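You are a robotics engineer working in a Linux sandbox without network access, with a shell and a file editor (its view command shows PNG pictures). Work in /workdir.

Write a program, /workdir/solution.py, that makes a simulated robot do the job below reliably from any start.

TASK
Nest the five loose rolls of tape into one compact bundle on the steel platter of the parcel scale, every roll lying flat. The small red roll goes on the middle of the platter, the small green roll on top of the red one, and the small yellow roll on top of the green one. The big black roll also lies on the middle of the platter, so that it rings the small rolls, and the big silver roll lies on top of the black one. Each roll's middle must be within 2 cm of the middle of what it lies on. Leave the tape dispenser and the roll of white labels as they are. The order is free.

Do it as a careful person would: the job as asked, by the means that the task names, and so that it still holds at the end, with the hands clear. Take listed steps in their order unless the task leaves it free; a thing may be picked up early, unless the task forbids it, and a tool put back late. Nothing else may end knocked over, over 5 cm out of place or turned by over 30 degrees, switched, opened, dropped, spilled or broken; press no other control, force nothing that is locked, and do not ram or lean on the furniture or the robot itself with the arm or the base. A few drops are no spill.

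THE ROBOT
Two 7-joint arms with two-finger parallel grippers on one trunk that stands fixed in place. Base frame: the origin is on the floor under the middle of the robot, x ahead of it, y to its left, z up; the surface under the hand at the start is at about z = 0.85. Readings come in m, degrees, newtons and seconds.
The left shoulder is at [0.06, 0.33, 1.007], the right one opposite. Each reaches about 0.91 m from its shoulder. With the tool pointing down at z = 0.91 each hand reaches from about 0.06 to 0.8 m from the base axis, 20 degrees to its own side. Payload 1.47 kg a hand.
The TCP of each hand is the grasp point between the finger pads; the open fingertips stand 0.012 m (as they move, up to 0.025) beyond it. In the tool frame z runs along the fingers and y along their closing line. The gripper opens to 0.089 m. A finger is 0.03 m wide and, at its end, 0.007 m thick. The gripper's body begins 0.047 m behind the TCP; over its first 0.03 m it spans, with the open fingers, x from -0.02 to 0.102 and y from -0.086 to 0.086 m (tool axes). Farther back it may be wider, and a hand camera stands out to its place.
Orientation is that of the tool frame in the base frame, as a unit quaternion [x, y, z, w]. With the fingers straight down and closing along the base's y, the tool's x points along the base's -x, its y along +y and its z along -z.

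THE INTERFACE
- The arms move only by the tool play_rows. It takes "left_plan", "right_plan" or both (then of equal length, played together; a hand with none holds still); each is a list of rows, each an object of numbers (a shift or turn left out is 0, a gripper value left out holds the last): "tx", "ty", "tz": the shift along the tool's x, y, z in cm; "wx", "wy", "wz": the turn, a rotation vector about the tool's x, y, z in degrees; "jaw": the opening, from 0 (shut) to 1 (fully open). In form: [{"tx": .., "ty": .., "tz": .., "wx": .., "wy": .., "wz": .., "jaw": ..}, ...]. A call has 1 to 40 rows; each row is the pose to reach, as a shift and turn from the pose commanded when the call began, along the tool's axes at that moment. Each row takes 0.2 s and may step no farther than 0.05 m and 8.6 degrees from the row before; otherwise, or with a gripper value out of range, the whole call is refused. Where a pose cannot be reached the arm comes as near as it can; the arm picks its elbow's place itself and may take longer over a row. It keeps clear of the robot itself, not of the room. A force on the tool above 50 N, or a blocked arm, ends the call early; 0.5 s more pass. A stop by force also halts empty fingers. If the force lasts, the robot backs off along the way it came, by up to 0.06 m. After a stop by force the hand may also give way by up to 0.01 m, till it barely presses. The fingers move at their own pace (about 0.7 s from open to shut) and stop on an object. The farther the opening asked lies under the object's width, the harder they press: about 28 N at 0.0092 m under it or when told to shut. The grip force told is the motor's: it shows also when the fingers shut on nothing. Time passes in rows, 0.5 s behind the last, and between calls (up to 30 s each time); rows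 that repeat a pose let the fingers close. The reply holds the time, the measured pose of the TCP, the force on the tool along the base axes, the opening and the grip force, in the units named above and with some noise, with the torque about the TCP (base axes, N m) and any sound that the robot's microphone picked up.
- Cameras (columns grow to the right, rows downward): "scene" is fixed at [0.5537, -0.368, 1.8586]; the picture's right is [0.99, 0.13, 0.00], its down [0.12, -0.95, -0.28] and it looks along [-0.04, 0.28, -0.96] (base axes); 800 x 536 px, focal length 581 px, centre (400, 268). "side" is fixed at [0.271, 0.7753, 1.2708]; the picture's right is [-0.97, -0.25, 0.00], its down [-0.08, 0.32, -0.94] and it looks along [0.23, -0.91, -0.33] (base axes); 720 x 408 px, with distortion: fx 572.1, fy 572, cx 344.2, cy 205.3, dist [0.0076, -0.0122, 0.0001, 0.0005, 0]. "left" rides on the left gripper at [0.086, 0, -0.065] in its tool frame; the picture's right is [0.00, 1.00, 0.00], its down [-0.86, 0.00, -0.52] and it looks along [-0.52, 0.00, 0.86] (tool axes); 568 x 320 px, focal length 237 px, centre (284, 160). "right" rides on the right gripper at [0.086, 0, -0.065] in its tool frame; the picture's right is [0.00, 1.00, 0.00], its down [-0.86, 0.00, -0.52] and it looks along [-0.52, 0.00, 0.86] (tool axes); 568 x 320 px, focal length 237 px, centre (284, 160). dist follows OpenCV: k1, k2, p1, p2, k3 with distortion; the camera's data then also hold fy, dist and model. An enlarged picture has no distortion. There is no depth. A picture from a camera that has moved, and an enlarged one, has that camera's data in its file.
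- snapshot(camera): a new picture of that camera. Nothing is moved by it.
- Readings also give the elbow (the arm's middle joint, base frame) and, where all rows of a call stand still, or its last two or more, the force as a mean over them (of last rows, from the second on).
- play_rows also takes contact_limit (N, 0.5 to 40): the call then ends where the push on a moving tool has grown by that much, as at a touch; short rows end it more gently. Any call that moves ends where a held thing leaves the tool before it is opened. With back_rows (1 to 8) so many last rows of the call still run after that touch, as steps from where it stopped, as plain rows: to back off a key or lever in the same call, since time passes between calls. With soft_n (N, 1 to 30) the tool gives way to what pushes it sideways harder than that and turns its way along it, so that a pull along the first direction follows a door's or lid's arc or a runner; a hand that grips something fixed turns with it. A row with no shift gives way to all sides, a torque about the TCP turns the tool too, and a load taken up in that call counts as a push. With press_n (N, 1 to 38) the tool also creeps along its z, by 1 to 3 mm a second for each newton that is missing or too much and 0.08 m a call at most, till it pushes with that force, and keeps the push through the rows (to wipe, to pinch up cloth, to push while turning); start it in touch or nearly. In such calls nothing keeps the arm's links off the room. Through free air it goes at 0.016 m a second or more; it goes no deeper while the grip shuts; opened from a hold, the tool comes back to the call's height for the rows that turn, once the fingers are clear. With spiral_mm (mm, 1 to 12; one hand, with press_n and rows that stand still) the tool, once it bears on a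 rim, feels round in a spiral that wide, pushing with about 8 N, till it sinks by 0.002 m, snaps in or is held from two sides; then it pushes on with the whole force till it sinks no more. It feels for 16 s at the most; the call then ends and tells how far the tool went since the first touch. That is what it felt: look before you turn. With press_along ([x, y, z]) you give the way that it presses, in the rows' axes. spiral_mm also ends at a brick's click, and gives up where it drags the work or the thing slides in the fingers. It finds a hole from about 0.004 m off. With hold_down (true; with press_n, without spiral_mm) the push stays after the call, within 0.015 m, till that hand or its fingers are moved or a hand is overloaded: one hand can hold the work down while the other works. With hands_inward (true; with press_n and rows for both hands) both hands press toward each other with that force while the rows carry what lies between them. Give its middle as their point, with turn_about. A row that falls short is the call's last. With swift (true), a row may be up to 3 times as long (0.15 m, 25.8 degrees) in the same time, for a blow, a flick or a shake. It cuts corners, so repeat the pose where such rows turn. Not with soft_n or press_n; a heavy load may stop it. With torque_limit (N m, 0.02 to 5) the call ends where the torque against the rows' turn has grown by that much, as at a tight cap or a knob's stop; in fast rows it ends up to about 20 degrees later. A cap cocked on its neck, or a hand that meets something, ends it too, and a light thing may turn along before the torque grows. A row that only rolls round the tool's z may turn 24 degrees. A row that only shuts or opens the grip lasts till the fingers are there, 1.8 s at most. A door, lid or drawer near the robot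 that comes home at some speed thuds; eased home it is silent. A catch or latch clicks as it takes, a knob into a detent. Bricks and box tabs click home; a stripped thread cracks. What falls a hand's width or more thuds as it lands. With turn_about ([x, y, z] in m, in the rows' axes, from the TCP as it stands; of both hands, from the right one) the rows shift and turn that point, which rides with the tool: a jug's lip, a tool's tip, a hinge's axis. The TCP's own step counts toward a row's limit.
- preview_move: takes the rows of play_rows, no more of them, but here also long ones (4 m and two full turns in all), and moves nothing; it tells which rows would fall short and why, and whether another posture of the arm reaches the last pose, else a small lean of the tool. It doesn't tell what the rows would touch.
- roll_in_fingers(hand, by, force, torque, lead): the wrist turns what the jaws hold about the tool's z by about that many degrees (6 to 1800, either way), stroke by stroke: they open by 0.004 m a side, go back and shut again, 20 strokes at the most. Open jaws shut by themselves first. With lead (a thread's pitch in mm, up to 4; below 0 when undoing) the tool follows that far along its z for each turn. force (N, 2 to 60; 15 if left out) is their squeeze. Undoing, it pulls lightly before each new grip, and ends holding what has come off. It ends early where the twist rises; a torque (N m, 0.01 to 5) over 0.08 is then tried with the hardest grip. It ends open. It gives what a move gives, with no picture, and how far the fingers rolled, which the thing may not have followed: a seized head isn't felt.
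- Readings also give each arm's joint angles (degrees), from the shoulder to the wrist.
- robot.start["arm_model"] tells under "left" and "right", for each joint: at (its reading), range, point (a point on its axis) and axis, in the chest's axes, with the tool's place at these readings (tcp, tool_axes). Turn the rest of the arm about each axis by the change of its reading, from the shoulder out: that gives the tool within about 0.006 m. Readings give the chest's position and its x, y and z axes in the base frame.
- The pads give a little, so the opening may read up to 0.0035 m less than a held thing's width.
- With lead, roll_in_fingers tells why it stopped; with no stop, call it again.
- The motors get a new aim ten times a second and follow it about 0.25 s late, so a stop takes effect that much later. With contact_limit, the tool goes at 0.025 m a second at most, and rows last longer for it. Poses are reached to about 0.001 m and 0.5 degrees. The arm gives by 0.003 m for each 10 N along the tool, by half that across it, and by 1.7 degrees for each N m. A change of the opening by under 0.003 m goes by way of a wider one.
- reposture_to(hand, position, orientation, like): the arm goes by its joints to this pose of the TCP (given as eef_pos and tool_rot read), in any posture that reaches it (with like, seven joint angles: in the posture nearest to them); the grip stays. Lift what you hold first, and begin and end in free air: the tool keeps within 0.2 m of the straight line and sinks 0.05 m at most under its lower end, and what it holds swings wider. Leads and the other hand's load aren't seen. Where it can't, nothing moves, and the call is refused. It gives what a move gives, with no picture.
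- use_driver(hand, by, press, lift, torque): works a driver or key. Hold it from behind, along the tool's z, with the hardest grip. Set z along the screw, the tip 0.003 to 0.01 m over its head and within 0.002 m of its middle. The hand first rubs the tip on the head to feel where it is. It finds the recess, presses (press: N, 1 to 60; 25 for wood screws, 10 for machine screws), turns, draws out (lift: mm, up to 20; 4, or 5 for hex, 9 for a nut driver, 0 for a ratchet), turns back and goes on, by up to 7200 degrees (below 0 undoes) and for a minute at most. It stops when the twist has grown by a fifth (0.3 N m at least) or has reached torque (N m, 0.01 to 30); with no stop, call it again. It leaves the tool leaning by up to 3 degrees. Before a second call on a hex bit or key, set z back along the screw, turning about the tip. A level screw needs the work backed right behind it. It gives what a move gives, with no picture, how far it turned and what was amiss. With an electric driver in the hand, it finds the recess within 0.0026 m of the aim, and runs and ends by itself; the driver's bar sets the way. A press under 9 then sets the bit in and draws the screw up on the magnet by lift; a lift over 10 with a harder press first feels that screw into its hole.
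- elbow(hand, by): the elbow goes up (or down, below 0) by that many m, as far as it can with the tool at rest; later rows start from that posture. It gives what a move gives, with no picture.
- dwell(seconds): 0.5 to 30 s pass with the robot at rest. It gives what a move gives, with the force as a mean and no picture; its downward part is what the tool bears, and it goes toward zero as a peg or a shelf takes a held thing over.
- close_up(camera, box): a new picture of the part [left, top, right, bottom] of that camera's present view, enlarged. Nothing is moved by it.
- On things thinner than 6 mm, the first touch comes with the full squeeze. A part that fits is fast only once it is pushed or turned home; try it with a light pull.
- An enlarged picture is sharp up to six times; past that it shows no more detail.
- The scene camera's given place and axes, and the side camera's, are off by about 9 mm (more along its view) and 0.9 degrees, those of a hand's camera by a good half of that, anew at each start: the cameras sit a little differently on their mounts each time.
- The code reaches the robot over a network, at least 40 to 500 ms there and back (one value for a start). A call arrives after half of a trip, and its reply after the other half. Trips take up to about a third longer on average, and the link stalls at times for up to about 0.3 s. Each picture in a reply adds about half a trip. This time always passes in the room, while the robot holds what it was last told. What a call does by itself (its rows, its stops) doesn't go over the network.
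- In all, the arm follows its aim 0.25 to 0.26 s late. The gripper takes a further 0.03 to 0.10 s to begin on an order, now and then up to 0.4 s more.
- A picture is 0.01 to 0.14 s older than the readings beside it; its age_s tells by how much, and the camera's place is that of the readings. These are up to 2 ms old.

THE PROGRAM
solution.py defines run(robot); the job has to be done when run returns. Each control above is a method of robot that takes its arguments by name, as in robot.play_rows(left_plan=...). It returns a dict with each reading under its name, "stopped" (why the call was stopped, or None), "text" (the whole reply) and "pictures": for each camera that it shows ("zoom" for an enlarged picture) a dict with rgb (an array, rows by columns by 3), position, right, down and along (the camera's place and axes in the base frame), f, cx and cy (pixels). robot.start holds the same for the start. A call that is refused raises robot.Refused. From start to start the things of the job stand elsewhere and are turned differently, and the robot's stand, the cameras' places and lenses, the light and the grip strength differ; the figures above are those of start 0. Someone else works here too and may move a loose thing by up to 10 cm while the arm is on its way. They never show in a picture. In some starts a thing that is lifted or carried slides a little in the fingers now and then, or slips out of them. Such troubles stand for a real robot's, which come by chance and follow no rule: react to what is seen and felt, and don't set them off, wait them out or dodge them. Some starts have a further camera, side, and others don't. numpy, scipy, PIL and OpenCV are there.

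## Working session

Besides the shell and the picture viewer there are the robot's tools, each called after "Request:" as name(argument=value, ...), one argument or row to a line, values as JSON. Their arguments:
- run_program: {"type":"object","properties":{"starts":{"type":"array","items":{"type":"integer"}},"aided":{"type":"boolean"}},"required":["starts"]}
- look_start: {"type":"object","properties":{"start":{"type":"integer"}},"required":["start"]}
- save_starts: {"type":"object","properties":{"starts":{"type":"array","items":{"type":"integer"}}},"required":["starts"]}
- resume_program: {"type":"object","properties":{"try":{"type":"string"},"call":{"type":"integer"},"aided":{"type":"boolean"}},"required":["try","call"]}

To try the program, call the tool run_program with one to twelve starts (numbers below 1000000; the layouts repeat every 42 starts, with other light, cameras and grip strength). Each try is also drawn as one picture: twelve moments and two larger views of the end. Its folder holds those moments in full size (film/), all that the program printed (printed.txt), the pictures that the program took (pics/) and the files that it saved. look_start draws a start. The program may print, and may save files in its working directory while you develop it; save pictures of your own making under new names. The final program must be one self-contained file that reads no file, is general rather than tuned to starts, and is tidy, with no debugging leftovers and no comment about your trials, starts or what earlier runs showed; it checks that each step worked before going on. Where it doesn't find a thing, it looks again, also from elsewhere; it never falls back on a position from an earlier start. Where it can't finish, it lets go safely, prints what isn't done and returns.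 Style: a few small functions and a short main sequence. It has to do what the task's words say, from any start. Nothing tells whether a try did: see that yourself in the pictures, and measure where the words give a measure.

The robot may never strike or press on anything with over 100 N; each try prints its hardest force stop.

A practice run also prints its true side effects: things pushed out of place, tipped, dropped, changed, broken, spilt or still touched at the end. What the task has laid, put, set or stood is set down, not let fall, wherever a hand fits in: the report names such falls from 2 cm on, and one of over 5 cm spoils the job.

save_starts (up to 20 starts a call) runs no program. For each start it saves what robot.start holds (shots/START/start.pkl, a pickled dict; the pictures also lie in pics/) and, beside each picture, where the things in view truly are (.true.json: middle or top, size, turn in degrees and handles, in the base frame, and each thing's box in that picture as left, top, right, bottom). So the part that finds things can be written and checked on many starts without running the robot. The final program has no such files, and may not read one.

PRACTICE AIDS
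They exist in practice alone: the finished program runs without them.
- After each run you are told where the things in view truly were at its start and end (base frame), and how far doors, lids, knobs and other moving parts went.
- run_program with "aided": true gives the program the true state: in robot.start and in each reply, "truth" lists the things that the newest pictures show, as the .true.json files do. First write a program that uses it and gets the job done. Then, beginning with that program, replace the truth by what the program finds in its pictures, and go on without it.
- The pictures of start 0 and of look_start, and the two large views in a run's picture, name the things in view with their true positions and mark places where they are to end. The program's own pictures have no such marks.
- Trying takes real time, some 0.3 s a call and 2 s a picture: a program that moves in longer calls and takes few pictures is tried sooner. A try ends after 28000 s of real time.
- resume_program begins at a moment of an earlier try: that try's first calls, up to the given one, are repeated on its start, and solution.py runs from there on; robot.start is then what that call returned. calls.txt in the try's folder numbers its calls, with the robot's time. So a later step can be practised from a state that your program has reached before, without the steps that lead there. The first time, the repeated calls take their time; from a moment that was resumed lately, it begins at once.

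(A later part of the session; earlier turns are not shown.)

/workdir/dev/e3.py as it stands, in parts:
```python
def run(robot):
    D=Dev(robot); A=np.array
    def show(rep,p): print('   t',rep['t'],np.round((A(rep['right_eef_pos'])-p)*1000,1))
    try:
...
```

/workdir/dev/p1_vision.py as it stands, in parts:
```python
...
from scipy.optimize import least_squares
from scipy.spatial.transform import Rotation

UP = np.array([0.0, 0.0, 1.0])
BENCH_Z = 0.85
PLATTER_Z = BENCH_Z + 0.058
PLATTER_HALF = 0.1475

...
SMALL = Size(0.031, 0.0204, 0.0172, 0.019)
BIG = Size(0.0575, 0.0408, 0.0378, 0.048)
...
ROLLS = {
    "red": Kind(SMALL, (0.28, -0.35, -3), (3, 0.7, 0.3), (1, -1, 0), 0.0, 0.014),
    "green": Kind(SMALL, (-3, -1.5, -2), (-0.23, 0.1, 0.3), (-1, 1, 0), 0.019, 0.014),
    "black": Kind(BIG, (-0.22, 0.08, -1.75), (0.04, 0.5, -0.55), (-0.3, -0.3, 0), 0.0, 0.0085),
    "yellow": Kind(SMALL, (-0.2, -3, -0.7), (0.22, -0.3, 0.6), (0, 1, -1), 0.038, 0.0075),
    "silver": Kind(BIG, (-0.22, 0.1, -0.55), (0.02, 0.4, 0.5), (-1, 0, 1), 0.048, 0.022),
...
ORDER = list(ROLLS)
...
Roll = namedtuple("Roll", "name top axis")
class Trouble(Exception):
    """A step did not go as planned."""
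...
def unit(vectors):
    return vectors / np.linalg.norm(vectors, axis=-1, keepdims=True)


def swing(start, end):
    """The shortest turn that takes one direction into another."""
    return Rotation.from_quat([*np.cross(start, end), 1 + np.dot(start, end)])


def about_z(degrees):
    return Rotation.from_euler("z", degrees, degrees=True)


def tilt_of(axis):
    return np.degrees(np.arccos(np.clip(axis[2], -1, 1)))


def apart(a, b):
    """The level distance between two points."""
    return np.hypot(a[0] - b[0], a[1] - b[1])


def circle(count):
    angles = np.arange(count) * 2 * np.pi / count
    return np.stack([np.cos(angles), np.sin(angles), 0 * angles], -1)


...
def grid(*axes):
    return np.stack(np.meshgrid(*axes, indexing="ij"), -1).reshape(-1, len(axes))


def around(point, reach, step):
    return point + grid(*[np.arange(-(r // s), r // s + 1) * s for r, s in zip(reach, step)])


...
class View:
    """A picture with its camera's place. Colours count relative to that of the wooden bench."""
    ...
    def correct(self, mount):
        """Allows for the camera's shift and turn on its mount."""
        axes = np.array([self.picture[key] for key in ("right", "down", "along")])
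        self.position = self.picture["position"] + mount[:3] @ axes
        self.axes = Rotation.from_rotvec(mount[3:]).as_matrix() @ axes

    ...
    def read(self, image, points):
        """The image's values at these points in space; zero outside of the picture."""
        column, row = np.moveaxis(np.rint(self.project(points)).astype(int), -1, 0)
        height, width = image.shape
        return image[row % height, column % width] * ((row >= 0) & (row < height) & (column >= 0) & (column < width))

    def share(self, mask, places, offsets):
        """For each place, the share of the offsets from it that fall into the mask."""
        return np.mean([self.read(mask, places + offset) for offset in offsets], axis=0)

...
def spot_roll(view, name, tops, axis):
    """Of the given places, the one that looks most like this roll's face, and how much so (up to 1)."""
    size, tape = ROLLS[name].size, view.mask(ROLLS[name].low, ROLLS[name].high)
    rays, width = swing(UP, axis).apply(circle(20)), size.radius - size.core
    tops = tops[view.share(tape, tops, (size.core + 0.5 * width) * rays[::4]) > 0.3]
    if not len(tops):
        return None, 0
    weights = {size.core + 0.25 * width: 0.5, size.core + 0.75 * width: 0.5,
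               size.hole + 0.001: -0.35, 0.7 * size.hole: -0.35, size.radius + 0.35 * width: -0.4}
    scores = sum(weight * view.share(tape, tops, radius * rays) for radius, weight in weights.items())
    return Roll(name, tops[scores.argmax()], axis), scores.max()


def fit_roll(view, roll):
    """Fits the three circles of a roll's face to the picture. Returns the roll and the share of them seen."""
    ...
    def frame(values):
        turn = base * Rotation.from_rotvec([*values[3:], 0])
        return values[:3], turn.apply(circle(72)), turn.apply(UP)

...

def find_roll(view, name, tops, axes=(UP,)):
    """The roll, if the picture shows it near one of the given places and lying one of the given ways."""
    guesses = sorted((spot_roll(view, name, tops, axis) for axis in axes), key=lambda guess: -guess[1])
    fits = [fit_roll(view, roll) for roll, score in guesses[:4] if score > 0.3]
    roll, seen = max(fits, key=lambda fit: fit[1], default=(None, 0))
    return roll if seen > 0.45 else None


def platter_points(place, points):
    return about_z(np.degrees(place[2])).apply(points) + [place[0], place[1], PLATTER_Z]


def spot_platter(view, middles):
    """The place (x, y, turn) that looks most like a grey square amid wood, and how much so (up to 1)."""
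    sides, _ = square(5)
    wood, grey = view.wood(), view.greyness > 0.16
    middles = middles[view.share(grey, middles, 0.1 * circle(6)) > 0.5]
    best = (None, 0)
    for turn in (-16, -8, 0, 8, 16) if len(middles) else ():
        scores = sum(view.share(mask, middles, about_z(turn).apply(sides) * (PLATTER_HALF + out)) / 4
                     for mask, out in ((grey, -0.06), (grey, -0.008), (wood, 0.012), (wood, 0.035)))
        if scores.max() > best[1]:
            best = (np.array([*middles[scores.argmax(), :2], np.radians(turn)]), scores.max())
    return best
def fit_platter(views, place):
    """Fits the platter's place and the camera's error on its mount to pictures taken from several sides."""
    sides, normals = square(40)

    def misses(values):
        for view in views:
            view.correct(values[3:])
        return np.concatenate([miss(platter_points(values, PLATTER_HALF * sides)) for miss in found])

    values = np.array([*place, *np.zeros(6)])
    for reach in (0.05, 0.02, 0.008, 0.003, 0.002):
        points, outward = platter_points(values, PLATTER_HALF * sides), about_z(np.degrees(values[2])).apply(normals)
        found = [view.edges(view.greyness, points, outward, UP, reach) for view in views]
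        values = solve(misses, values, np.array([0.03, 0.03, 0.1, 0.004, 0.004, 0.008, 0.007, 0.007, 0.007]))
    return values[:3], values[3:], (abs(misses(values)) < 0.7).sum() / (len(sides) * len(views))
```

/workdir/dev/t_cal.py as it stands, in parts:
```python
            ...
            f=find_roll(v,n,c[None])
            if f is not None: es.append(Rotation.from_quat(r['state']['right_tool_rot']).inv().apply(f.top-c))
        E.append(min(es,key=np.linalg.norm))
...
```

```bash
cd /workdir; python3 - <<'E'
s=open('dev/p1_vision.py').read()
s=s.replace("PLATTER_HALF = 0.1475","PLATTER_HALF = 0.148")
s=s.replace("from scipy.spatial.transform","from scipy.spatial import cKDTree\nfrom scipy.spatial.transform")
s=s.replace('''    tops = tops[view.share(tape, tops, (size.core + 0.5 * width) * rays[::4]) > 0.3]
''','''    tops = tops[view.share(tape, tops, (size.core + 0.5 * width) * rays[::4]) > 0.3]
    tops = tops[view.share(tape, tops, size.hole * rays[::4]) < 0.7]
''')
a=s.index("def find_roll("); b=s.index("def platter_points(")
s=s[:a]+'''def find_roll(view, name, tops, axes=(UP,)):
    """The roll, if the picture shows it near one of the given places and lying one of the given ways."""
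    guesses = sorted((spot_roll(view, name, tops, axis) for axis in axes), key=lambda guess: -guess[1])
    fits = [fit_roll(view, roll) for roll, score in guesses[:5] if score > 0.3]
    roll, seen = max(fits, key=lambda fit: fit[1], default=(None, 0))
    return roll if seen > 0.42 else None


def find_any_way(view, name, tops):
    """The roll, lying flat or else leaning or standing."""
    leaning = [about_z(turn).apply([np.sin(tilt), 0, np.cos(tilt)])
               for tilt in np.radians([22, 45, 68, 90]) for turn in range(0, 360, 30)]
    facing = [axis for axis in leaning if axis @ unit(view.position - tops.mean(0)) > 0.25]
    return find_roll(view, name, tops) or find_roll(view, name, tops, facing)


def at_height(view, roll, z):
    """The roll moved along the line of sight until its face is at this height."""
    ray = roll.top - view.position
    return roll._replace(top=view.position + ray * (z - view.position[2]) / ray[2])


'''+s[b:]
open('dev/p1_vision.py','w').write(s)
E
cat > dev/p2_motion.py <<'E'


# ---------------------------------------------------------------- the hands

FULL_OPENING = 0.089
FINGER_WIDTH = 0.03
ARM_LENGTHS = (0.298, 0.351)
FINGERS_DOWN = Rotation.from_euler("x", 180, degrees=True)

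# A pose of the tool. The rotation may be a stack of rotations, with as many positions.
Pose = namedtuple("Pose", "position rotation")


def tool(yaw, lean=0.0):
    """Fingers down and the camera toward yaw, then the fingertips swung toward yaw by lean."""
    return about_z(yaw) * Rotation.from_euler("y", -lean, degrees=True) * FINGERS_DOWN


def fingertip(opening):
    """How far the fingertips, which move on an arc, stand beyond the TCP."""
    return np.sqrt(0.055 ** 2 - (opening / 2 - 0.009) ** 2) - 0.03


def coordinates(pose):
    """A pose as position, lean and yaw. Straight lines in these keep the last joint off its stop."""
    lean = swing(-UP, pose.rotation.apply(UP))
    x_axis = (lean.inv() * pose.rotation).apply([1, 0, 0])
    return np.array([*pose.position, *lean.as_rotvec()[:2], np.arctan2(x_axis[1], x_axis[0])])


def path(poses, step=0.04):
    """The poses, a row apart, on the way from the first of the given poses through the others."""
    knots = np.array([coordinates(pose) for pose in poses])
    legs = np.diff(knots, axis=0)
    lengths = np.maximum(np.linalg.norm(legs[:, :3], axis=1) / step, np.linalg.norm(legs[:, 3:], axis=1) / 0.13)
    marks = np.concatenate([[0], np.cumsum(np.ceil(lengths + 1e-6))])
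    rows = np.array([np.interp(np.arange(1, marks[-1] + 1), marks, column) for column in knots.T]).T
    return Pose(rows[:, :3], Rotation.from_rotvec(rows[:, 3:] * [1, 1, 0]) * about_z(np.degrees(rows[:, 5])) * FINGERS_DOWN)


def shifted(pose, shift):
    return Pose(pose.position + shift, pose.rotation)


def gripper_balls(opening):
    """Balls (x, y, z, radius) in the tool frame that fill the gripper and its camera."""
    half, tip = opening / 2, fingertip(opening)
    finger = [(x, half + 0.0035, tip - 0.004, 0.004) for x in (-0.011, 0, 0.011)]
    finger += [(x, half + 0.0065, tip - back, 0.007) for x in (-0.008, 0.008) for back in (0.019, 0.035)]
    finger += [(0, half + 0.015, tip - 0.052, 0.014), (0, half + 0.032, tip - 0.07, 0.014)]
    body = [(0, 0.03, -0.062, 0.023), (0, 0.018, -0.1, 0.035)]
    middle = [(0, 0, -0.062, 0.023), (0, 0, -0.15, 0.045), (0, 0, -0.2, 0.045), (0, 0, -0.25, 0.045),
              (-0.042, 0, -0.098, 0.023), (0.055, 0, -0.108, 0.01), (0.09, 0, -0.083, 0.022)]
    side = np.array(finger + body)
    return np.vstack([side, side * [1, -1, 1, 1], middle])


class Hand:
    """One arm with its gripper and camera."""

    def __init__(self, robot, side):
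        self.robot, self.side = robot, side
        self.sign = 1 if side == "left" else -1
        self.shoulder = np.array([0.06, 0.33 * self.sign, 1.007])
        self.rest = Pose(np.array([0.24, 0.5 * self.sign, 1.1]), tool(0))
        self.bench = View(robot.start["pictures"][side]).bench
        self.mount = np.zeros(6)
        self.held = None
        self.note(robot.start)

    def note(self, reply):
        self.pose = Pose(np.array(reply[self.side + "_eef_pos"]), Rotation.from_quat(reply[self.side + "_tool_rot"]))
        self.opening = reply[self.side + "_width"]
        return reply

    def play(self, rows, **options):
        """Plays rows and tells whether they were stopped."""
        stopped = self.note(self.robot.play_rows(**{self.side + "_plan": rows}, **options))["stopped"]
        if self.held and (self.opening < 0.012 or (stopped and self.lost_grip())):
            name, self.held = self.held.name, None
            raise Trouble(f"the {name} roll left the fingers")
        return bool(stopped)

    def lost_grip(self):
        self.note(self.robot.dwell(seconds=0.5))
        return self.opening < 0.012

    def follow(self, route, opening=None, **options):
        """Moves along a path and tells whether it was stopped on the way."""
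        for first in range(0, len(route.position), 20):
            back = self.pose.rotation.inv()
            shifts = back.apply(route.position[first:first + 20] - self.pose.position) * 100
            turns = (back * route.rotation[first:first + 20]).as_rotvec(degrees=True)
            rows = [dict(zip(("tx", "ty", "tz", "wx", "wy", "wz"), map(float, row))) for row in np.hstack([shifts, turns])]
            if opening is not None:
                rows[0]["jaw"] = opening / FULL_OPENING
            if self.play(rows, **options):
                return True
        return False

    def move(self, *poses, opening=None):
        """Moves through free air."""
        if self.follow(path([self.pose, *poses]), opening):
            raise Trouble(f"the {self.side} hand was stopped on its way")
        if np.linalg.norm(self.pose.position - poses[-1].position) > 0.015:
            raise Trouble(f"the {self.side} hand fell short")

    def feel(self, pose, force=4.0):
        """Moves slowly and tells whether something was touched."""
        return self.follow(path([self.pose, pose]), contact_limit=force)

    def grip(self, opening):
        self.play([{"jaw": opening / FULL_OPENING}])

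    def unwind(self):
        """Goes to the rest pose with the elbow up and the wrist in the middle of its range."""
        self.note(self.robot.reposture_to(hand=self.side, position=self.rest.position.tolist(),
                                          orientation=self.rest.rotation.as_quat().tolist(), like=[0, 0, 0, 90, 0, 90, 0]))

    def look(self):
        return View(self.robot.snapshot(camera=self.side)["pictures"][self.side], self.bench, self.mount)

    def in_tool(self, roll):
        back = self.pose.rotation.inv()
        return Roll(roll.name, back.apply(roll.top - self.pose.position), back.apply(roll.axis))

    def carried(self):
        """The held roll in the base frame."""
        turn = self.pose.rotation
        return Roll(self.held.name, self.pose.position + turn.apply(self.held.top), turn.apply(self.held.axis))

    def wrists(self, poses):
        """For a stack of poses: where the wrist joint is, and whether the arm gets there with some travel to spare."""
        axes = poses.rotation.as_matrix()
        along = axes[:, :, 2]
        last = poses.position - 0.247 * along - self.shoulder
        outward = unit(last - along * (last * along).sum(1, keepdims=True))
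        wrists = last - 0.076 * outward
        twist = np.degrees(np.arccos(np.clip((outward * axes[:, :, 0]).sum(1), -1, 1)))
        spare = sum(ARM_LENGTHS) - np.linalg.norm(wrists, axis=1)
        return wrists + self.shoulder, np.where((twist < np.where(along[:, 2] < -0.96, 125, 50)) & (spare < 0.47), spare, -1)

    def balls(self, poses, opening):
        """For a stack of poses: middles and radii of balls that fill the gripper, the forearm and the held roll."""
        local = gripper_balls(opening)
        if self.held:
            size = ROLLS[self.held.name].size
            rim = swing(-UP, self.held.axis).apply(circle(12) * size.radius + UP * size.height) + self.held.top
            local = np.vstack([local, np.c_[rim, np.zeros(12)]])
        middles = poses.position[:, None] + np.einsum("nij,kj->nki", poses.rotation.as_matrix(), local[:, :3])
        wrists, _ = self.wrists(poses)
        span = np.linalg.norm(wrists - self.shoulder, axis=1, keepdims=True)
        inward = (self.shoulder - wrists) / span
        upper, fore = ARM_LENGTHS
        cosine = np.minimum((fore ** 2 + span ** 2 - upper ** 2) / (2 * fore * span), 1)
        to_elbow = cosine * inward + np.sqrt(1 - cosine ** 2) * unit(UP - inward * inward[:, 2:])
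        forearm = wrists[:, None] + to_elbow[:, None] * np.array([0, 0.08, 0.16])[:, None]
        return np.hstack([middles, forearm]), np.concatenate([local[:, 3], [0.06] * 3])


# ---------------------------------------------------------------- the workplace

# The scale and the shelf over it as boxes (lower and upper corner), from the middle of the platter.
FIXTURES = np.array([
    [(-0.156, -0.156, -0.1), (0.165, 0.156, -0.018)],
    [(-0.15, -0.15, -0.1), (0.15, 0.15, 0.0)],
    [(-0.016, -0.178, -0.1), (0.016, 0.178, -0.046)],
    [(0.148, -0.118, -0.1), (0.23, 0.118, 0.22)],
    [(0.2, -2.0, 0.48), (0.8, 2.0, 0.6)],
])
CLUTTER_Z = BENCH_Z + 0.075


def outside(excess):
    """The signed distance from a solid, given by how much a point exceeds each of its bounds."""
    return np.linalg.norm(np.maximum(excess, 0), axis=-1) + np.minimum(excess.max(-1), 0)


def gap_to_roll(points, roll):
    size = ROLLS[roll.name].size
    offsets = points - (roll.top - roll.axis * size.height / 2)
    height = offsets @ roll.axis
    radius = np.linalg.norm(offsets - height[..., None] * roll.axis, axis=-1)
    wall = abs(radius - (size.radius + size.hole) / 2) - (size.radius - size.hole) / 2
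    return outside(np.stack([wall, abs(height) - size.height / 2], -1))


class Cell:
    """What is known of the workplace."""

    def __init__(self, robot):
        self.robot = robot
        self.left, self.right = self.hands = Hand(robot, "left"), Hand(robot, "right")
        self.platter = None
        self.scene_shift = np.zeros(3)
        self.rolls = {}
        self.placed = []
        self.clutter = cKDTree([[9.0, 9.0]])
        self.bare = np.zeros((0, 4))

    @property
    def middle(self):
        return platter_points(self.platter, np.zeros(3))

    def on_platter(self, points):
        return about_z(-np.degrees(self.platter[2])).apply((points - self.middle).reshape(-1, 3)).reshape(points.shape)

    def gaps(self, points, but=None):
        """How far points are from the scale, the shelf and the rolls."""
        local = self.on_platter(points)
        gaps = [outside(np.maximum(low - local, local - high)) for low, high in FIXTURES]
        return np.min(gaps + [gap_to_roll(points, roll) for roll in self.rolls.values() if roll.name != but], axis=0)

    def clutter_gaps(self, points):
        return outside(np.stack([self.clutter.query(points[..., :2])[0] - 0.007, points[..., 2] - CLUTTER_Z], -1))

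    def room(self, hand, poses, opening, but=None):
        """For a stack of poses: the narrowest gap to anything known, and a cost that grows with all nearness."""
        middles, radii = hand.balls(poses, opening)
        gaps = self.gaps(middles, but) - radii
        nearness = np.maximum(0.03 - np.minimum(gaps, self.clutter_gaps(middles) - radii), 0) / 0.03
        return np.minimum(gaps, middles[..., 2] - radii - BENCH_Z).min(1), (nearness ** 3).sum(1)

    def cheapest(self, hand, poses, opening, but=None, spare=0.006, extra=0.0):
        """The cost and the index of the best of a stack of poses; the cost is infinite if none will do."""
        gap, cost = self.room(hand, poses, opening, but)
        reach = hand.wrists(poses)[1]
        cost = cost + extra + 0.15 * (hand.pose.rotation.inv() * poses.rotation).magnitude() + 100 * np.maximum(0.025 - reach, 0)
        cost[(gap < -0.003) | (reach < spare)] = np.inf
        return cost.min(), cost.argmin()

    def travel(self, hand, goal, opening=None):
        """Takes a hand to a pose by the lowest way that is clear."""
        start, best = hand.pose, (-np.inf, None)
        for pull, rise in grid([0, 0.1, 0.2], [0, 0.03, 0.06, 0.1]):
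            level = min(start.position[2], goal.position[2]) + rise
            first, last = (shifted(pose, UP * max(level - pose.position[2], 0)) for pose in (start, goal))
            pulled = [shifted(pose, [-pull, 0, 0]) if pose.position[0] > 0.5 else pose for pose in (first, last)]
            way = [first, *pulled, last, goal]
            way = [pose for pose, before in zip(way[:-1], [start, *way])
                   if min(np.linalg.norm(pose.position - other.position) for other in (before, goal)) > 0.002] + [goal]
            middles, radii = hand.balls(path([start, *way], 0.015), max(hand.opening, opening or 0))
            gaps = (np.minimum(self.gaps(middles), self.clutter_gaps(middles)) - radii).min(1)
            margin = gaps.min() - min(0.018, gaps[0], gaps[-1])
            best = max(best, (margin, way), key=lambda option: option[0])
            if margin > -0.002:
                break
        hand.move(*best[1], opening=opening)

    def park(self, hand):
        if np.linalg.norm(hand.pose.position - hand.rest.position) > 0.03:
            self.travel(hand, hand.rest)

    def take_over(self, hand):
        """Gets the other hand out of this one's way."""
        self.park(self.left if hand is self.right else self.right)
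E
cat > dev/p3_job.py <<'E'


# ---------------------------------------------------------------- finding things

def fixed_view(cell, camera):
    picture = cell.robot.snapshot(camera=camera)["pictures"][camera]
    return View(dict(picture, position=picture["position"] + (cell.scene_shift if camera == "scene" else 0)))


def wide_views(cell):
    """Yields views of the bench: the scene camera's first, then others from elsewhere."""
    yield fixed_view(cell, "scene")
    if "side" in cell.robot.start["pictures"]:
        yield fixed_view(cell, "side")
    for hand in (cell.right, cell.left):
        for x, y, lean in ((0.42, 0.3, 20), (0.45, 0.1, 45), (0.45, 0.45, 45)):
            hand.move(Pose(np.array([x, y * hand.sign, 1.17]), tool(0, lean)))
            yield hand.look()
        hand.move(hand.rest)


def measure_platter(cell):
    """Finds the platter, then measures it, and with it the right camera's mount, from three sides."""
    middles = grid(np.arange(0.3, 0.95, 0.01), np.arange(-0.6, 0.6, 0.01), [PLATTER_Z])
    for view in wide_views(cell):
        rough, score = spot_platter(view, middles)
        if score < 0.65:
            continue
        cell.platter, views = rough, []
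        cell.take_over(cell.right)
        for x, y, yaw in ((-0.03, -0.04, -70), (-0.06, 0.0, 0), (-0.03, 0.04, 70)):
            cell.right.move(Pose(cell.middle + [x, y, 0.21], tool(yaw)))
            views.append(cell.right.look())
        place, mount, seen = fit_platter(views, rough)
        if seen > 0.3 and np.linalg.norm(mount[:3]) < 0.025:
            cell.platter, cell.right.mount = place, mount
            return view, np.array([*(place - rough)[:2], 0])
        cell.park(cell.right)
    raise Trouble("the platter was not found")


def spot_from_afar(cell, view, name):
    height = ROLLS[name].size.height
    roll = find_roll(view, name, grid(np.arange(0.15, 1.12, 0.005), np.arange(-0.65, 0.8, 0.005), [BENCH_Z + height]))
    if roll:
        raised = at_height(view, roll, PLATTER_Z + height)
        over_platter = abs(cell.on_platter(raised.top)).max() < PLATTER_HALF
        return (raised if over_platter else at_height(view, roll, BENCH_Z + height))._replace(axis=UP)


def map_bench(cell, view):
    """Notes where other things stand on the bench, and how much bare wood lies around each point of it."""
    step = 0.01
    xs, ys = np.arange(0.1, 1.2, step), np.arange(-0.7, 0.95, step)
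    points = grid(xs, ys, [BENCH_Z]).reshape(len(xs), len(ys), 3)
    wood = ndimage.binary_opening(view.read(view.wood(), points), iterations=2)
    labels, _ = ndimage.label(wood)
    outline = cv2.convexHull(np.argwhere(labels == np.bincount(labels[wood], minlength=1).argmax())[:, ::-1].astype(np.int32))
    bench = cv2.fillConvexPoly(np.zeros(wood.shape, np.uint8), outline, 1) > 0
    rays = (view.position - points) / (view.position[2] - BENCH_Z)
    known = np.min([cell.gaps(points + rays * z) for z in (0.01, 0.03, 0.05, 0.12, 0.2, 0.27)], axis=0) < 0.018
    clutter = ndimage.binary_opening(bench & ~wood & ~known, np.ones((3, 3)))
    cell.clutter = cKDTree(np.vstack([points[clutter][:, :2], [[9.0, 9.0]]]))
    cell.bare = np.c_[points.reshape(-1, 3), ndimage.distance_transform_edt(bench & ~clutter).ravel() * step]


def survey(cell, views):
    """Finds the loose rolls roughly, going through the views until the next one to be placed is among them."""
    loose = [name for name in ORDER if name not in cell.placed]
    for view in views:
        for name in loose:
            roll = None if name in cell.rolls else spot_from_afar(cell, view, name)
            if roll:
                cell.rolls[name] = roll
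        if all(name in cell.rolls for name in loose[:1]):
            return
    raise Trouble(f"the {loose[0]} roll was not found")


def seat_of(name):
    return PLATTER_Z + ROLLS[name].seat


def spot_close(view, name, near, reach):
    """The roll as a hand's camera shows it, within reach (x, y, z) of where it is expected."""
    roll = find_roll(view, name, around(near.top, reach, (0.004, 0.004, 0.012)), [near.axis])
    if roll and tilt_of(roll.axis) < 4:
        for level in (BENCH_Z, PLATTER_Z, seat_of(name)):
            if abs(roll.top[2] - level - ROLLS[name].size.height) < (0.014 if level == BENCH_Z else 0.006):
                return at_height(view, roll, level + ROLLS[name].size.height)._replace(axis=UP)
    return roll


def see_held(hand, view):
    """Measures how the roll sits in the fingers now."""
    expected = hand.carried()
    tops = around(expected.top, (0.018, 0.018, 0.018), (0.003, 0.003, 0.006))
    roll = find_roll(view, expected.name, tops, [expected.axis]) or find_any_way(view, expected.name, tops)
    if not roll:
        raise Trouble(f"the {expected.name} roll is not seen in the fingers")
    hand.held = hand.in_tool(roll)


def in_place(cell, roll):
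    """Whether a roll lies flat at its own height of the bundle and near enough to its middle."""
    return (roll is not None and tilt_of(roll.axis) < 4 and apart(roll.top, cell.middle) < 0.016
            and abs(roll.top[2] - ROLLS[roll.name].size.height - seat_of(roll.name)) < 0.006)


# ---------------------------------------------------------------- handling a roll

def opening_for(name):
    return 0.084 if ROLLS[name].size is SMALL else 0.05


def grasps(roll, depth, leans):
    """Poses that take a small roll across its middle or a big one by its wall, and how far each leans."""
    size, poses = ROLLS[roll.name].size, []
    for axis, top in ((roll.axis, roll.top), (-roll.axis, roll.top - roll.axis * size.height))[:1 + (roll.axis[2] < 0.3)]:
        for lean, yaw, side in grid(leans, range(-180, 180, 10), [0] if size is SMALL else [-1, 1]):
            behind, ahead = depth * np.tan(np.radians(lean)), FINGER_WIDTH * np.cos(np.radians(lean))
            inner = np.sqrt(max(size.hole ** 2 - ((behind + ahead) / 2) ** 2, 0))
            corner = about_z(yaw).apply([(behind - ahead) / 2, side * (size.radius + inner) / 2, -depth])
            width = 2 * size.radius if size is SMALL else size.radius - inner
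            position = corner + tool(yaw, lean).apply([FINGER_WIDTH / 2, 0, -fingertip(width)])
            poses.append((top + swing(UP, axis).apply(position), swing(UP, axis) * tool(yaw, lean), lean))
    positions, rotations, leaning = zip(*poses)
    return Pose(np.array(positions), Rotation.concatenate(rotations)), np.array(leaning)


def plan_grasp(cell, name, final, hands):
    """The best hand and pose to take a roll, or None. The final grasp is the right hand's, and upright."""
    roll, kind = cell.rolls[name], ROLLS[name]
    if final and (cell.right not in hands or tilt_of(roll.axis) > 8):
        return None
    nested = apart(roll.top, cell.middle) < 0.02
    depth = kind.depth if final or nested else 0.014 if kind.size is SMALL else 0.02
    poses, leans = grasps(roll, depth, [0] if final else [0, 20, 30, 40, 50, 57])
    options = [(*cell.cheapest(hand, poses, opening_for(name), name, 0.02 if final else 0.003, leans / 30), hand)
               for hand in ([cell.right] if final else hands)]
    cost, index, hand = min(options, key=lambda option: option[0])
    return (hand, Pose(poses.position[index], poses.rotation[index])) if cost < np.inf else None


def approach(cell, name, final):
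    """Brings a hand close over the roll, looking on the way. Returns the hand and its grasp, or None if the roll has moved."""
    hands = cell.hands
    for height, limit in ((0.12, 0.03), (0.055, 0.008)):
        plan = plan_grasp(cell, name, final, hands)
        if not plan:
            return None
        hand, grasp = plan
        hands, expected = [hand], cell.rolls[name]
        cell.take_over(hand)
        cell.travel(hand, shifted(grasp, height * UP), opening_for(name))
        view = hand.look()
        roll = (spot_close(view, name, expected, (0.04, 0.04, 0.013))
                or spot_close(view, name, expected, (0.14, 0.14, 0.065))
                or find_any_way(view, name, around(expected.top + 0.02 * UP, (0.1, 0.1, 0.04), (0.005, 0.005, 0.015))))
        if not roll:
            raise Trouble(f"the {name} roll is not where it was")
        cell.rolls[name] = roll
        if np.linalg.norm(roll.top - expected.top) > limit or roll.axis @ expected.axis < 0.98:
            return None
    return hand, shifted(grasp, roll.top - expected.top)


def pick_up(cell, hand, name, grasp):
    roll, size = cell.rolls[name], ROLLS[name].size
    if hand.feel(shifted(grasp, 0.005 * roll.axis), 6) or hand.feel(grasp, 6):
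        raise Trouble(f"the fingers met something at the {name} roll")
    hand.grip(0.0)
    low, high = (0.056, 0.066) if size is SMALL else (0.016, 0.034)
    if not low < hand.opening < high:
        hand.grip(opening_for(name))
        raise Trouble(f"the fingers did not close on the {name} roll")
    hand.held = hand.in_tool(cell.rolls.pop(name))
    tallest = max([CLUTTER_Z] + [other.top[2] for other in cell.rolls.values() if apart(other.top, roll.top) < 0.13])
    hand.move(shifted(hand.pose, UP * max(tallest + 0.015 - (roll.top[2] - size.height), 0.02)))


def holding_poses(hand, spot, turns):
    """Poses in which the held roll lies level with its underside on the spot, turned by so many degrees."""
    roll = hand.carried()
    rotations = about_z(np.asarray(turns, float)) * swing(roll.axis, UP) * hand.pose.rotation
    return Pose(spot + UP * ROLLS[roll.name].size.height - rotations.apply(hand.held.top), rotations)


def plan_holding(cell, hand, spot):
    """The best pose to set the held roll on the spot, or None."""
    poses = holding_poses(hand, spot, range(-180, 180, 10))
    cost, index = cell.cheapest(hand, poses, hand.opening + 0.015, spare=0.012)
    return Pose(poses.position[index], poses.rotation[index]) if cost < np.inf else None


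def lower(hand, spot, rim):
    """Lowers the held roll from over the rim onto the spot, keeping it on the line. Tells whether it is seated."""
    hand.move(holding_poses(hand, np.array([*spot[:2], rim + 0.012]), 0))
    see_held(hand, hand.look())
    levels = [rim + 0.005, *np.arange(rim - 0.008, spot[2] + 0.004, -0.014), spot[2] - 0.012]
    for level in levels:
        if hand.feel(holding_poses(hand, np.array([*spot[:2], level]), 0)):
            break
    roll = hand.carried()
    return roll.top[2] - ROLLS[roll.name].size.height < spot[2] + (0.004 if rim > spot[2] else 0.012)


def let_go(cell, hand):
    """Opens the fingers, rises, and returns a view of what was set down."""
    roll, hand.held = hand.carried(), None
    cell.rolls[roll.name] = roll
    hand.grip(hand.opening + 0.014)
    hand.move(shifted(hand.pose, 0.085 * UP))
    view = hand.look()
    seen = spot_close(view, roll.name, roll, (0.03, 0.03, 0.013))
    if not seen:
        raise Trouble(f"the {roll.name} roll is not where it was set down")
    cell.rolls[roll.name] = seen
    return view


def free_spots(cell, hand):
    """Yields places on the bench, the nearest first, where the right hand can take the held roll upright."""
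    roll = hand.carried()
    radius = ROLLS[roll.name].size.radius
    for margin in (0.05, 0.03, 0.015):
        spots = cell.bare[cell.bare[:, 3] > radius + margin, :3]
        spots = spots[np.linalg.norm((spots - cell.right.shoulder)[:, :2], axis=1) < 0.67 + 0.05 - margin]
        spots = spots[cell.gaps(spots + 0.01 * UP) > radius + margin]
        yield from spots[np.argsort(np.linalg.norm(spots - roll.top, axis=1))][:400:8]


def set_aside(cell, hand):
    """Sets the held roll down on a free part of the bench."""
    for spot in free_spots(cell, hand):
        pose = plan_holding(cell, hand, spot)
        if pose:
            cell.travel(hand, shifted(pose, UP * (CLUTTER_Z + 0.015 - BENCH_Z)))
            see_held(hand, hand.look())
            if not lower(hand, spot, BENCH_Z):
                raise Trouble(f"something is under the {hand.held.name} roll")
            return let_go(cell, hand)
    raise Trouble(f"there is no free place for the {hand.held.name} roll")


def aim_of(cell, hand):
    """Looks past the held roll at the roll placed last. Returns the spot for the held one and the rim it has to pass."""
    name = hand.held.name
    last = cell.rolls[cell.placed[-1]] if cell.placed else None
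    rim = last.top[2] if last else PLATTER_Z
    spot = np.array([*(last.top if last else cell.middle)[:2], seat_of(name)])
    pose = plan_holding(cell, hand, spot)
    if not pose:
        raise Trouble(f"the {name} roll cannot be brought to the bundle")
    aside = [-0.04, 0, 0] if ROLLS[name].size is SMALL else [-0.02, 0.1 * np.sign(hand.held.top[1]), 0]
    cell.travel(hand, shifted(pose, pose.rotation.apply(aside) * [1, 1, 0] + UP * (rim - spot[2] + 0.03)))
    view = hand.look()
    see_held(hand, view)
    if last:
        seen = find_roll(view, last.name, around(last.top, (0.02, 0.02, 0), (0.004, 0.004, 1)))
        if not in_place(cell, seen):
            raise Trouble(f"the {last.name} roll is no longer in place")
        spot[:2] = seen.top[:2]
    return spot, rim


def add_to_bundle(cell, hand):
    """Sets the held roll in its place and checks it there."""
    name = hand.held.name
    for _ in range(3):
        spot, rim = aim_of(cell, hand)
        hand.move(holding_poses(hand, np.array([*spot[:2], rim + 0.025]), 0))
        if lower(hand, spot, rim):
            let_go(cell, hand)
            roll = cell.rolls[name]
            if in_place(cell, roll) and apart(roll.top, spot) < (0.0035 if name == "green" else 0.009):
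                cell.placed.append(name)
            return
        hand.move(holding_poses(hand, np.array([*spot[:2], rim + 0.03]), 0))
    raise Trouble(f"the {name} roll does not go down")


# ---------------------------------------------------------------- the job

def in_the_way(cell, name):
    """The highest loose roll that lies on the named one or where the bundle is to be."""
    wanted = cell.rolls[name]
    others = [roll for roll in cell.rolls.values() if roll.name != name and roll.name not in cell.placed]
    blocking = [roll for roll in others
                if apart(roll.top, cell.middle) < ROLLS[roll.name].size.radius + BIG.radius + 0.02
                or (apart(roll.top, wanted.top) < ROLLS[roll.name].size.radius + ROLLS[name].size.radius - 0.005
                    and roll.top[2] > wanted.top[2])]
    return max(blocking, key=lambda roll: roll.top[2]).name if blocking else None


def advance(cell):
    """Does one thing toward the next roll's place: puts it there, brings it within reach or clears its way."""
    wanted = ORDER[len(cell.placed)]
    if wanted not in cell.rolls:
        return take_stock(cell)
    name = in_the_way(cell, wanted) or wanted
    final = name == wanted and plan_grasp(cell, name, True, cell.hands) is not None
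    if not final and not plan_grasp(cell, name, False, cell.hands):
        raise Trouble(f"no hand can take the {name} roll")
    plan = approach(cell, name, final)
    if plan:
        hand, grasp = plan
        pick_up(cell, hand, name, grasp)
        (add_to_bundle if final else set_aside)(cell, hand)


def put_down_here(cell, hand):
    """Lowers whatever the hand holds until it rests, and lets go of it."""
    hand.feel(shifted(hand.pose, UP * (BENCH_Z + 0.02 - hand.pose.position[2])))
    hand.held = None
    hand.grip(min(hand.opening + 0.014, FULL_OPENING))


def withdraw(cell):
    """Leaves both hands empty and at rest."""
    for hand in cell.hands:
        for release in (set_aside, put_down_here):
            try:
                if hand.held:
                    release(cell, hand)
            except Trouble as trouble:
                print(trouble)
        if hand.pose.position[2] < 1.04:
            hand.move(shifted(hand.pose, UP * (1.05 - hand.pose.position[2])))
        cell.park(hand)


def take_stock(cell):
    """Finds out anew what lies on the platter and where the loose rolls are."""
    withdraw(cell)
    scene = fixed_view(cell, "scene")
    cell.travel(cell.right, Pose(cell.middle + [0, 0, 0.2], tool(-30, 10)), FULL_OPENING)
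    view = cell.right.look()
    tops = around(cell.middle + 0.055 * UP, (0.15, 0.15, 0.05), (0.005, 0.005, 0.016))
    seen = {name: find_any_way(view, name, tops) for name in ORDER}
    while cell.placed and not in_place(cell, seen[cell.placed[-1]]):
        covered = any(roll and name not in cell.placed and apart(roll.top, cell.middle) < 0.07 for name, roll in seen.items())
        if covered and not seen[cell.placed[-1]]:
            break
        cell.placed.pop()
    cell.rolls = {name: cell.rolls[name] for name in cell.placed} | {name: roll for name, roll in seen.items() if roll}
    try:
        survey(cell, [scene])
    except Trouble:
        cell.park(cell.right)
        survey(cell, wide_views(cell))


def prepare(cell):
    for hand in cell.hands:
        hand.unwind()
    view, cell.scene_shift = measure_platter(cell)
    view.position = view.position + cell.scene_shift
    for name in ORDER:
        roll = spot_from_afar(cell, view, name)
        if roll:
            cell.rolls[name] = roll
    map_bench(cell, view)


def run(robot):
    cell = Cell(robot)
    prepare(cell)
    step, troubles = advance, 0
    for _ in range(40):
        if len(cell.placed) == len(ORDER) or troubles > 8:
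            break
        try:
            step(cell)
            step = advance
        except (Trouble, robot.Refused) as trouble:
            print(trouble)
            step, troubles = take_stock, troubles + 1
    withdraw(cell)
    missing = [name for name in ORDER if name not in cell.placed]
    print("Not in place: " + ", ".join(missing) if missing else "All five rolls are nested.")
E
cat dev/p1_vision.py dev/p2_motion.py dev/p3_job.py > dev/sol.py; wc dev/sol.py; python3 -c "import sys; sys.path.insert(0,'dev'); import sol"; python3 --version
```

```text
  895  5109 42247 dev/sol.py
Python 3.13.15
```

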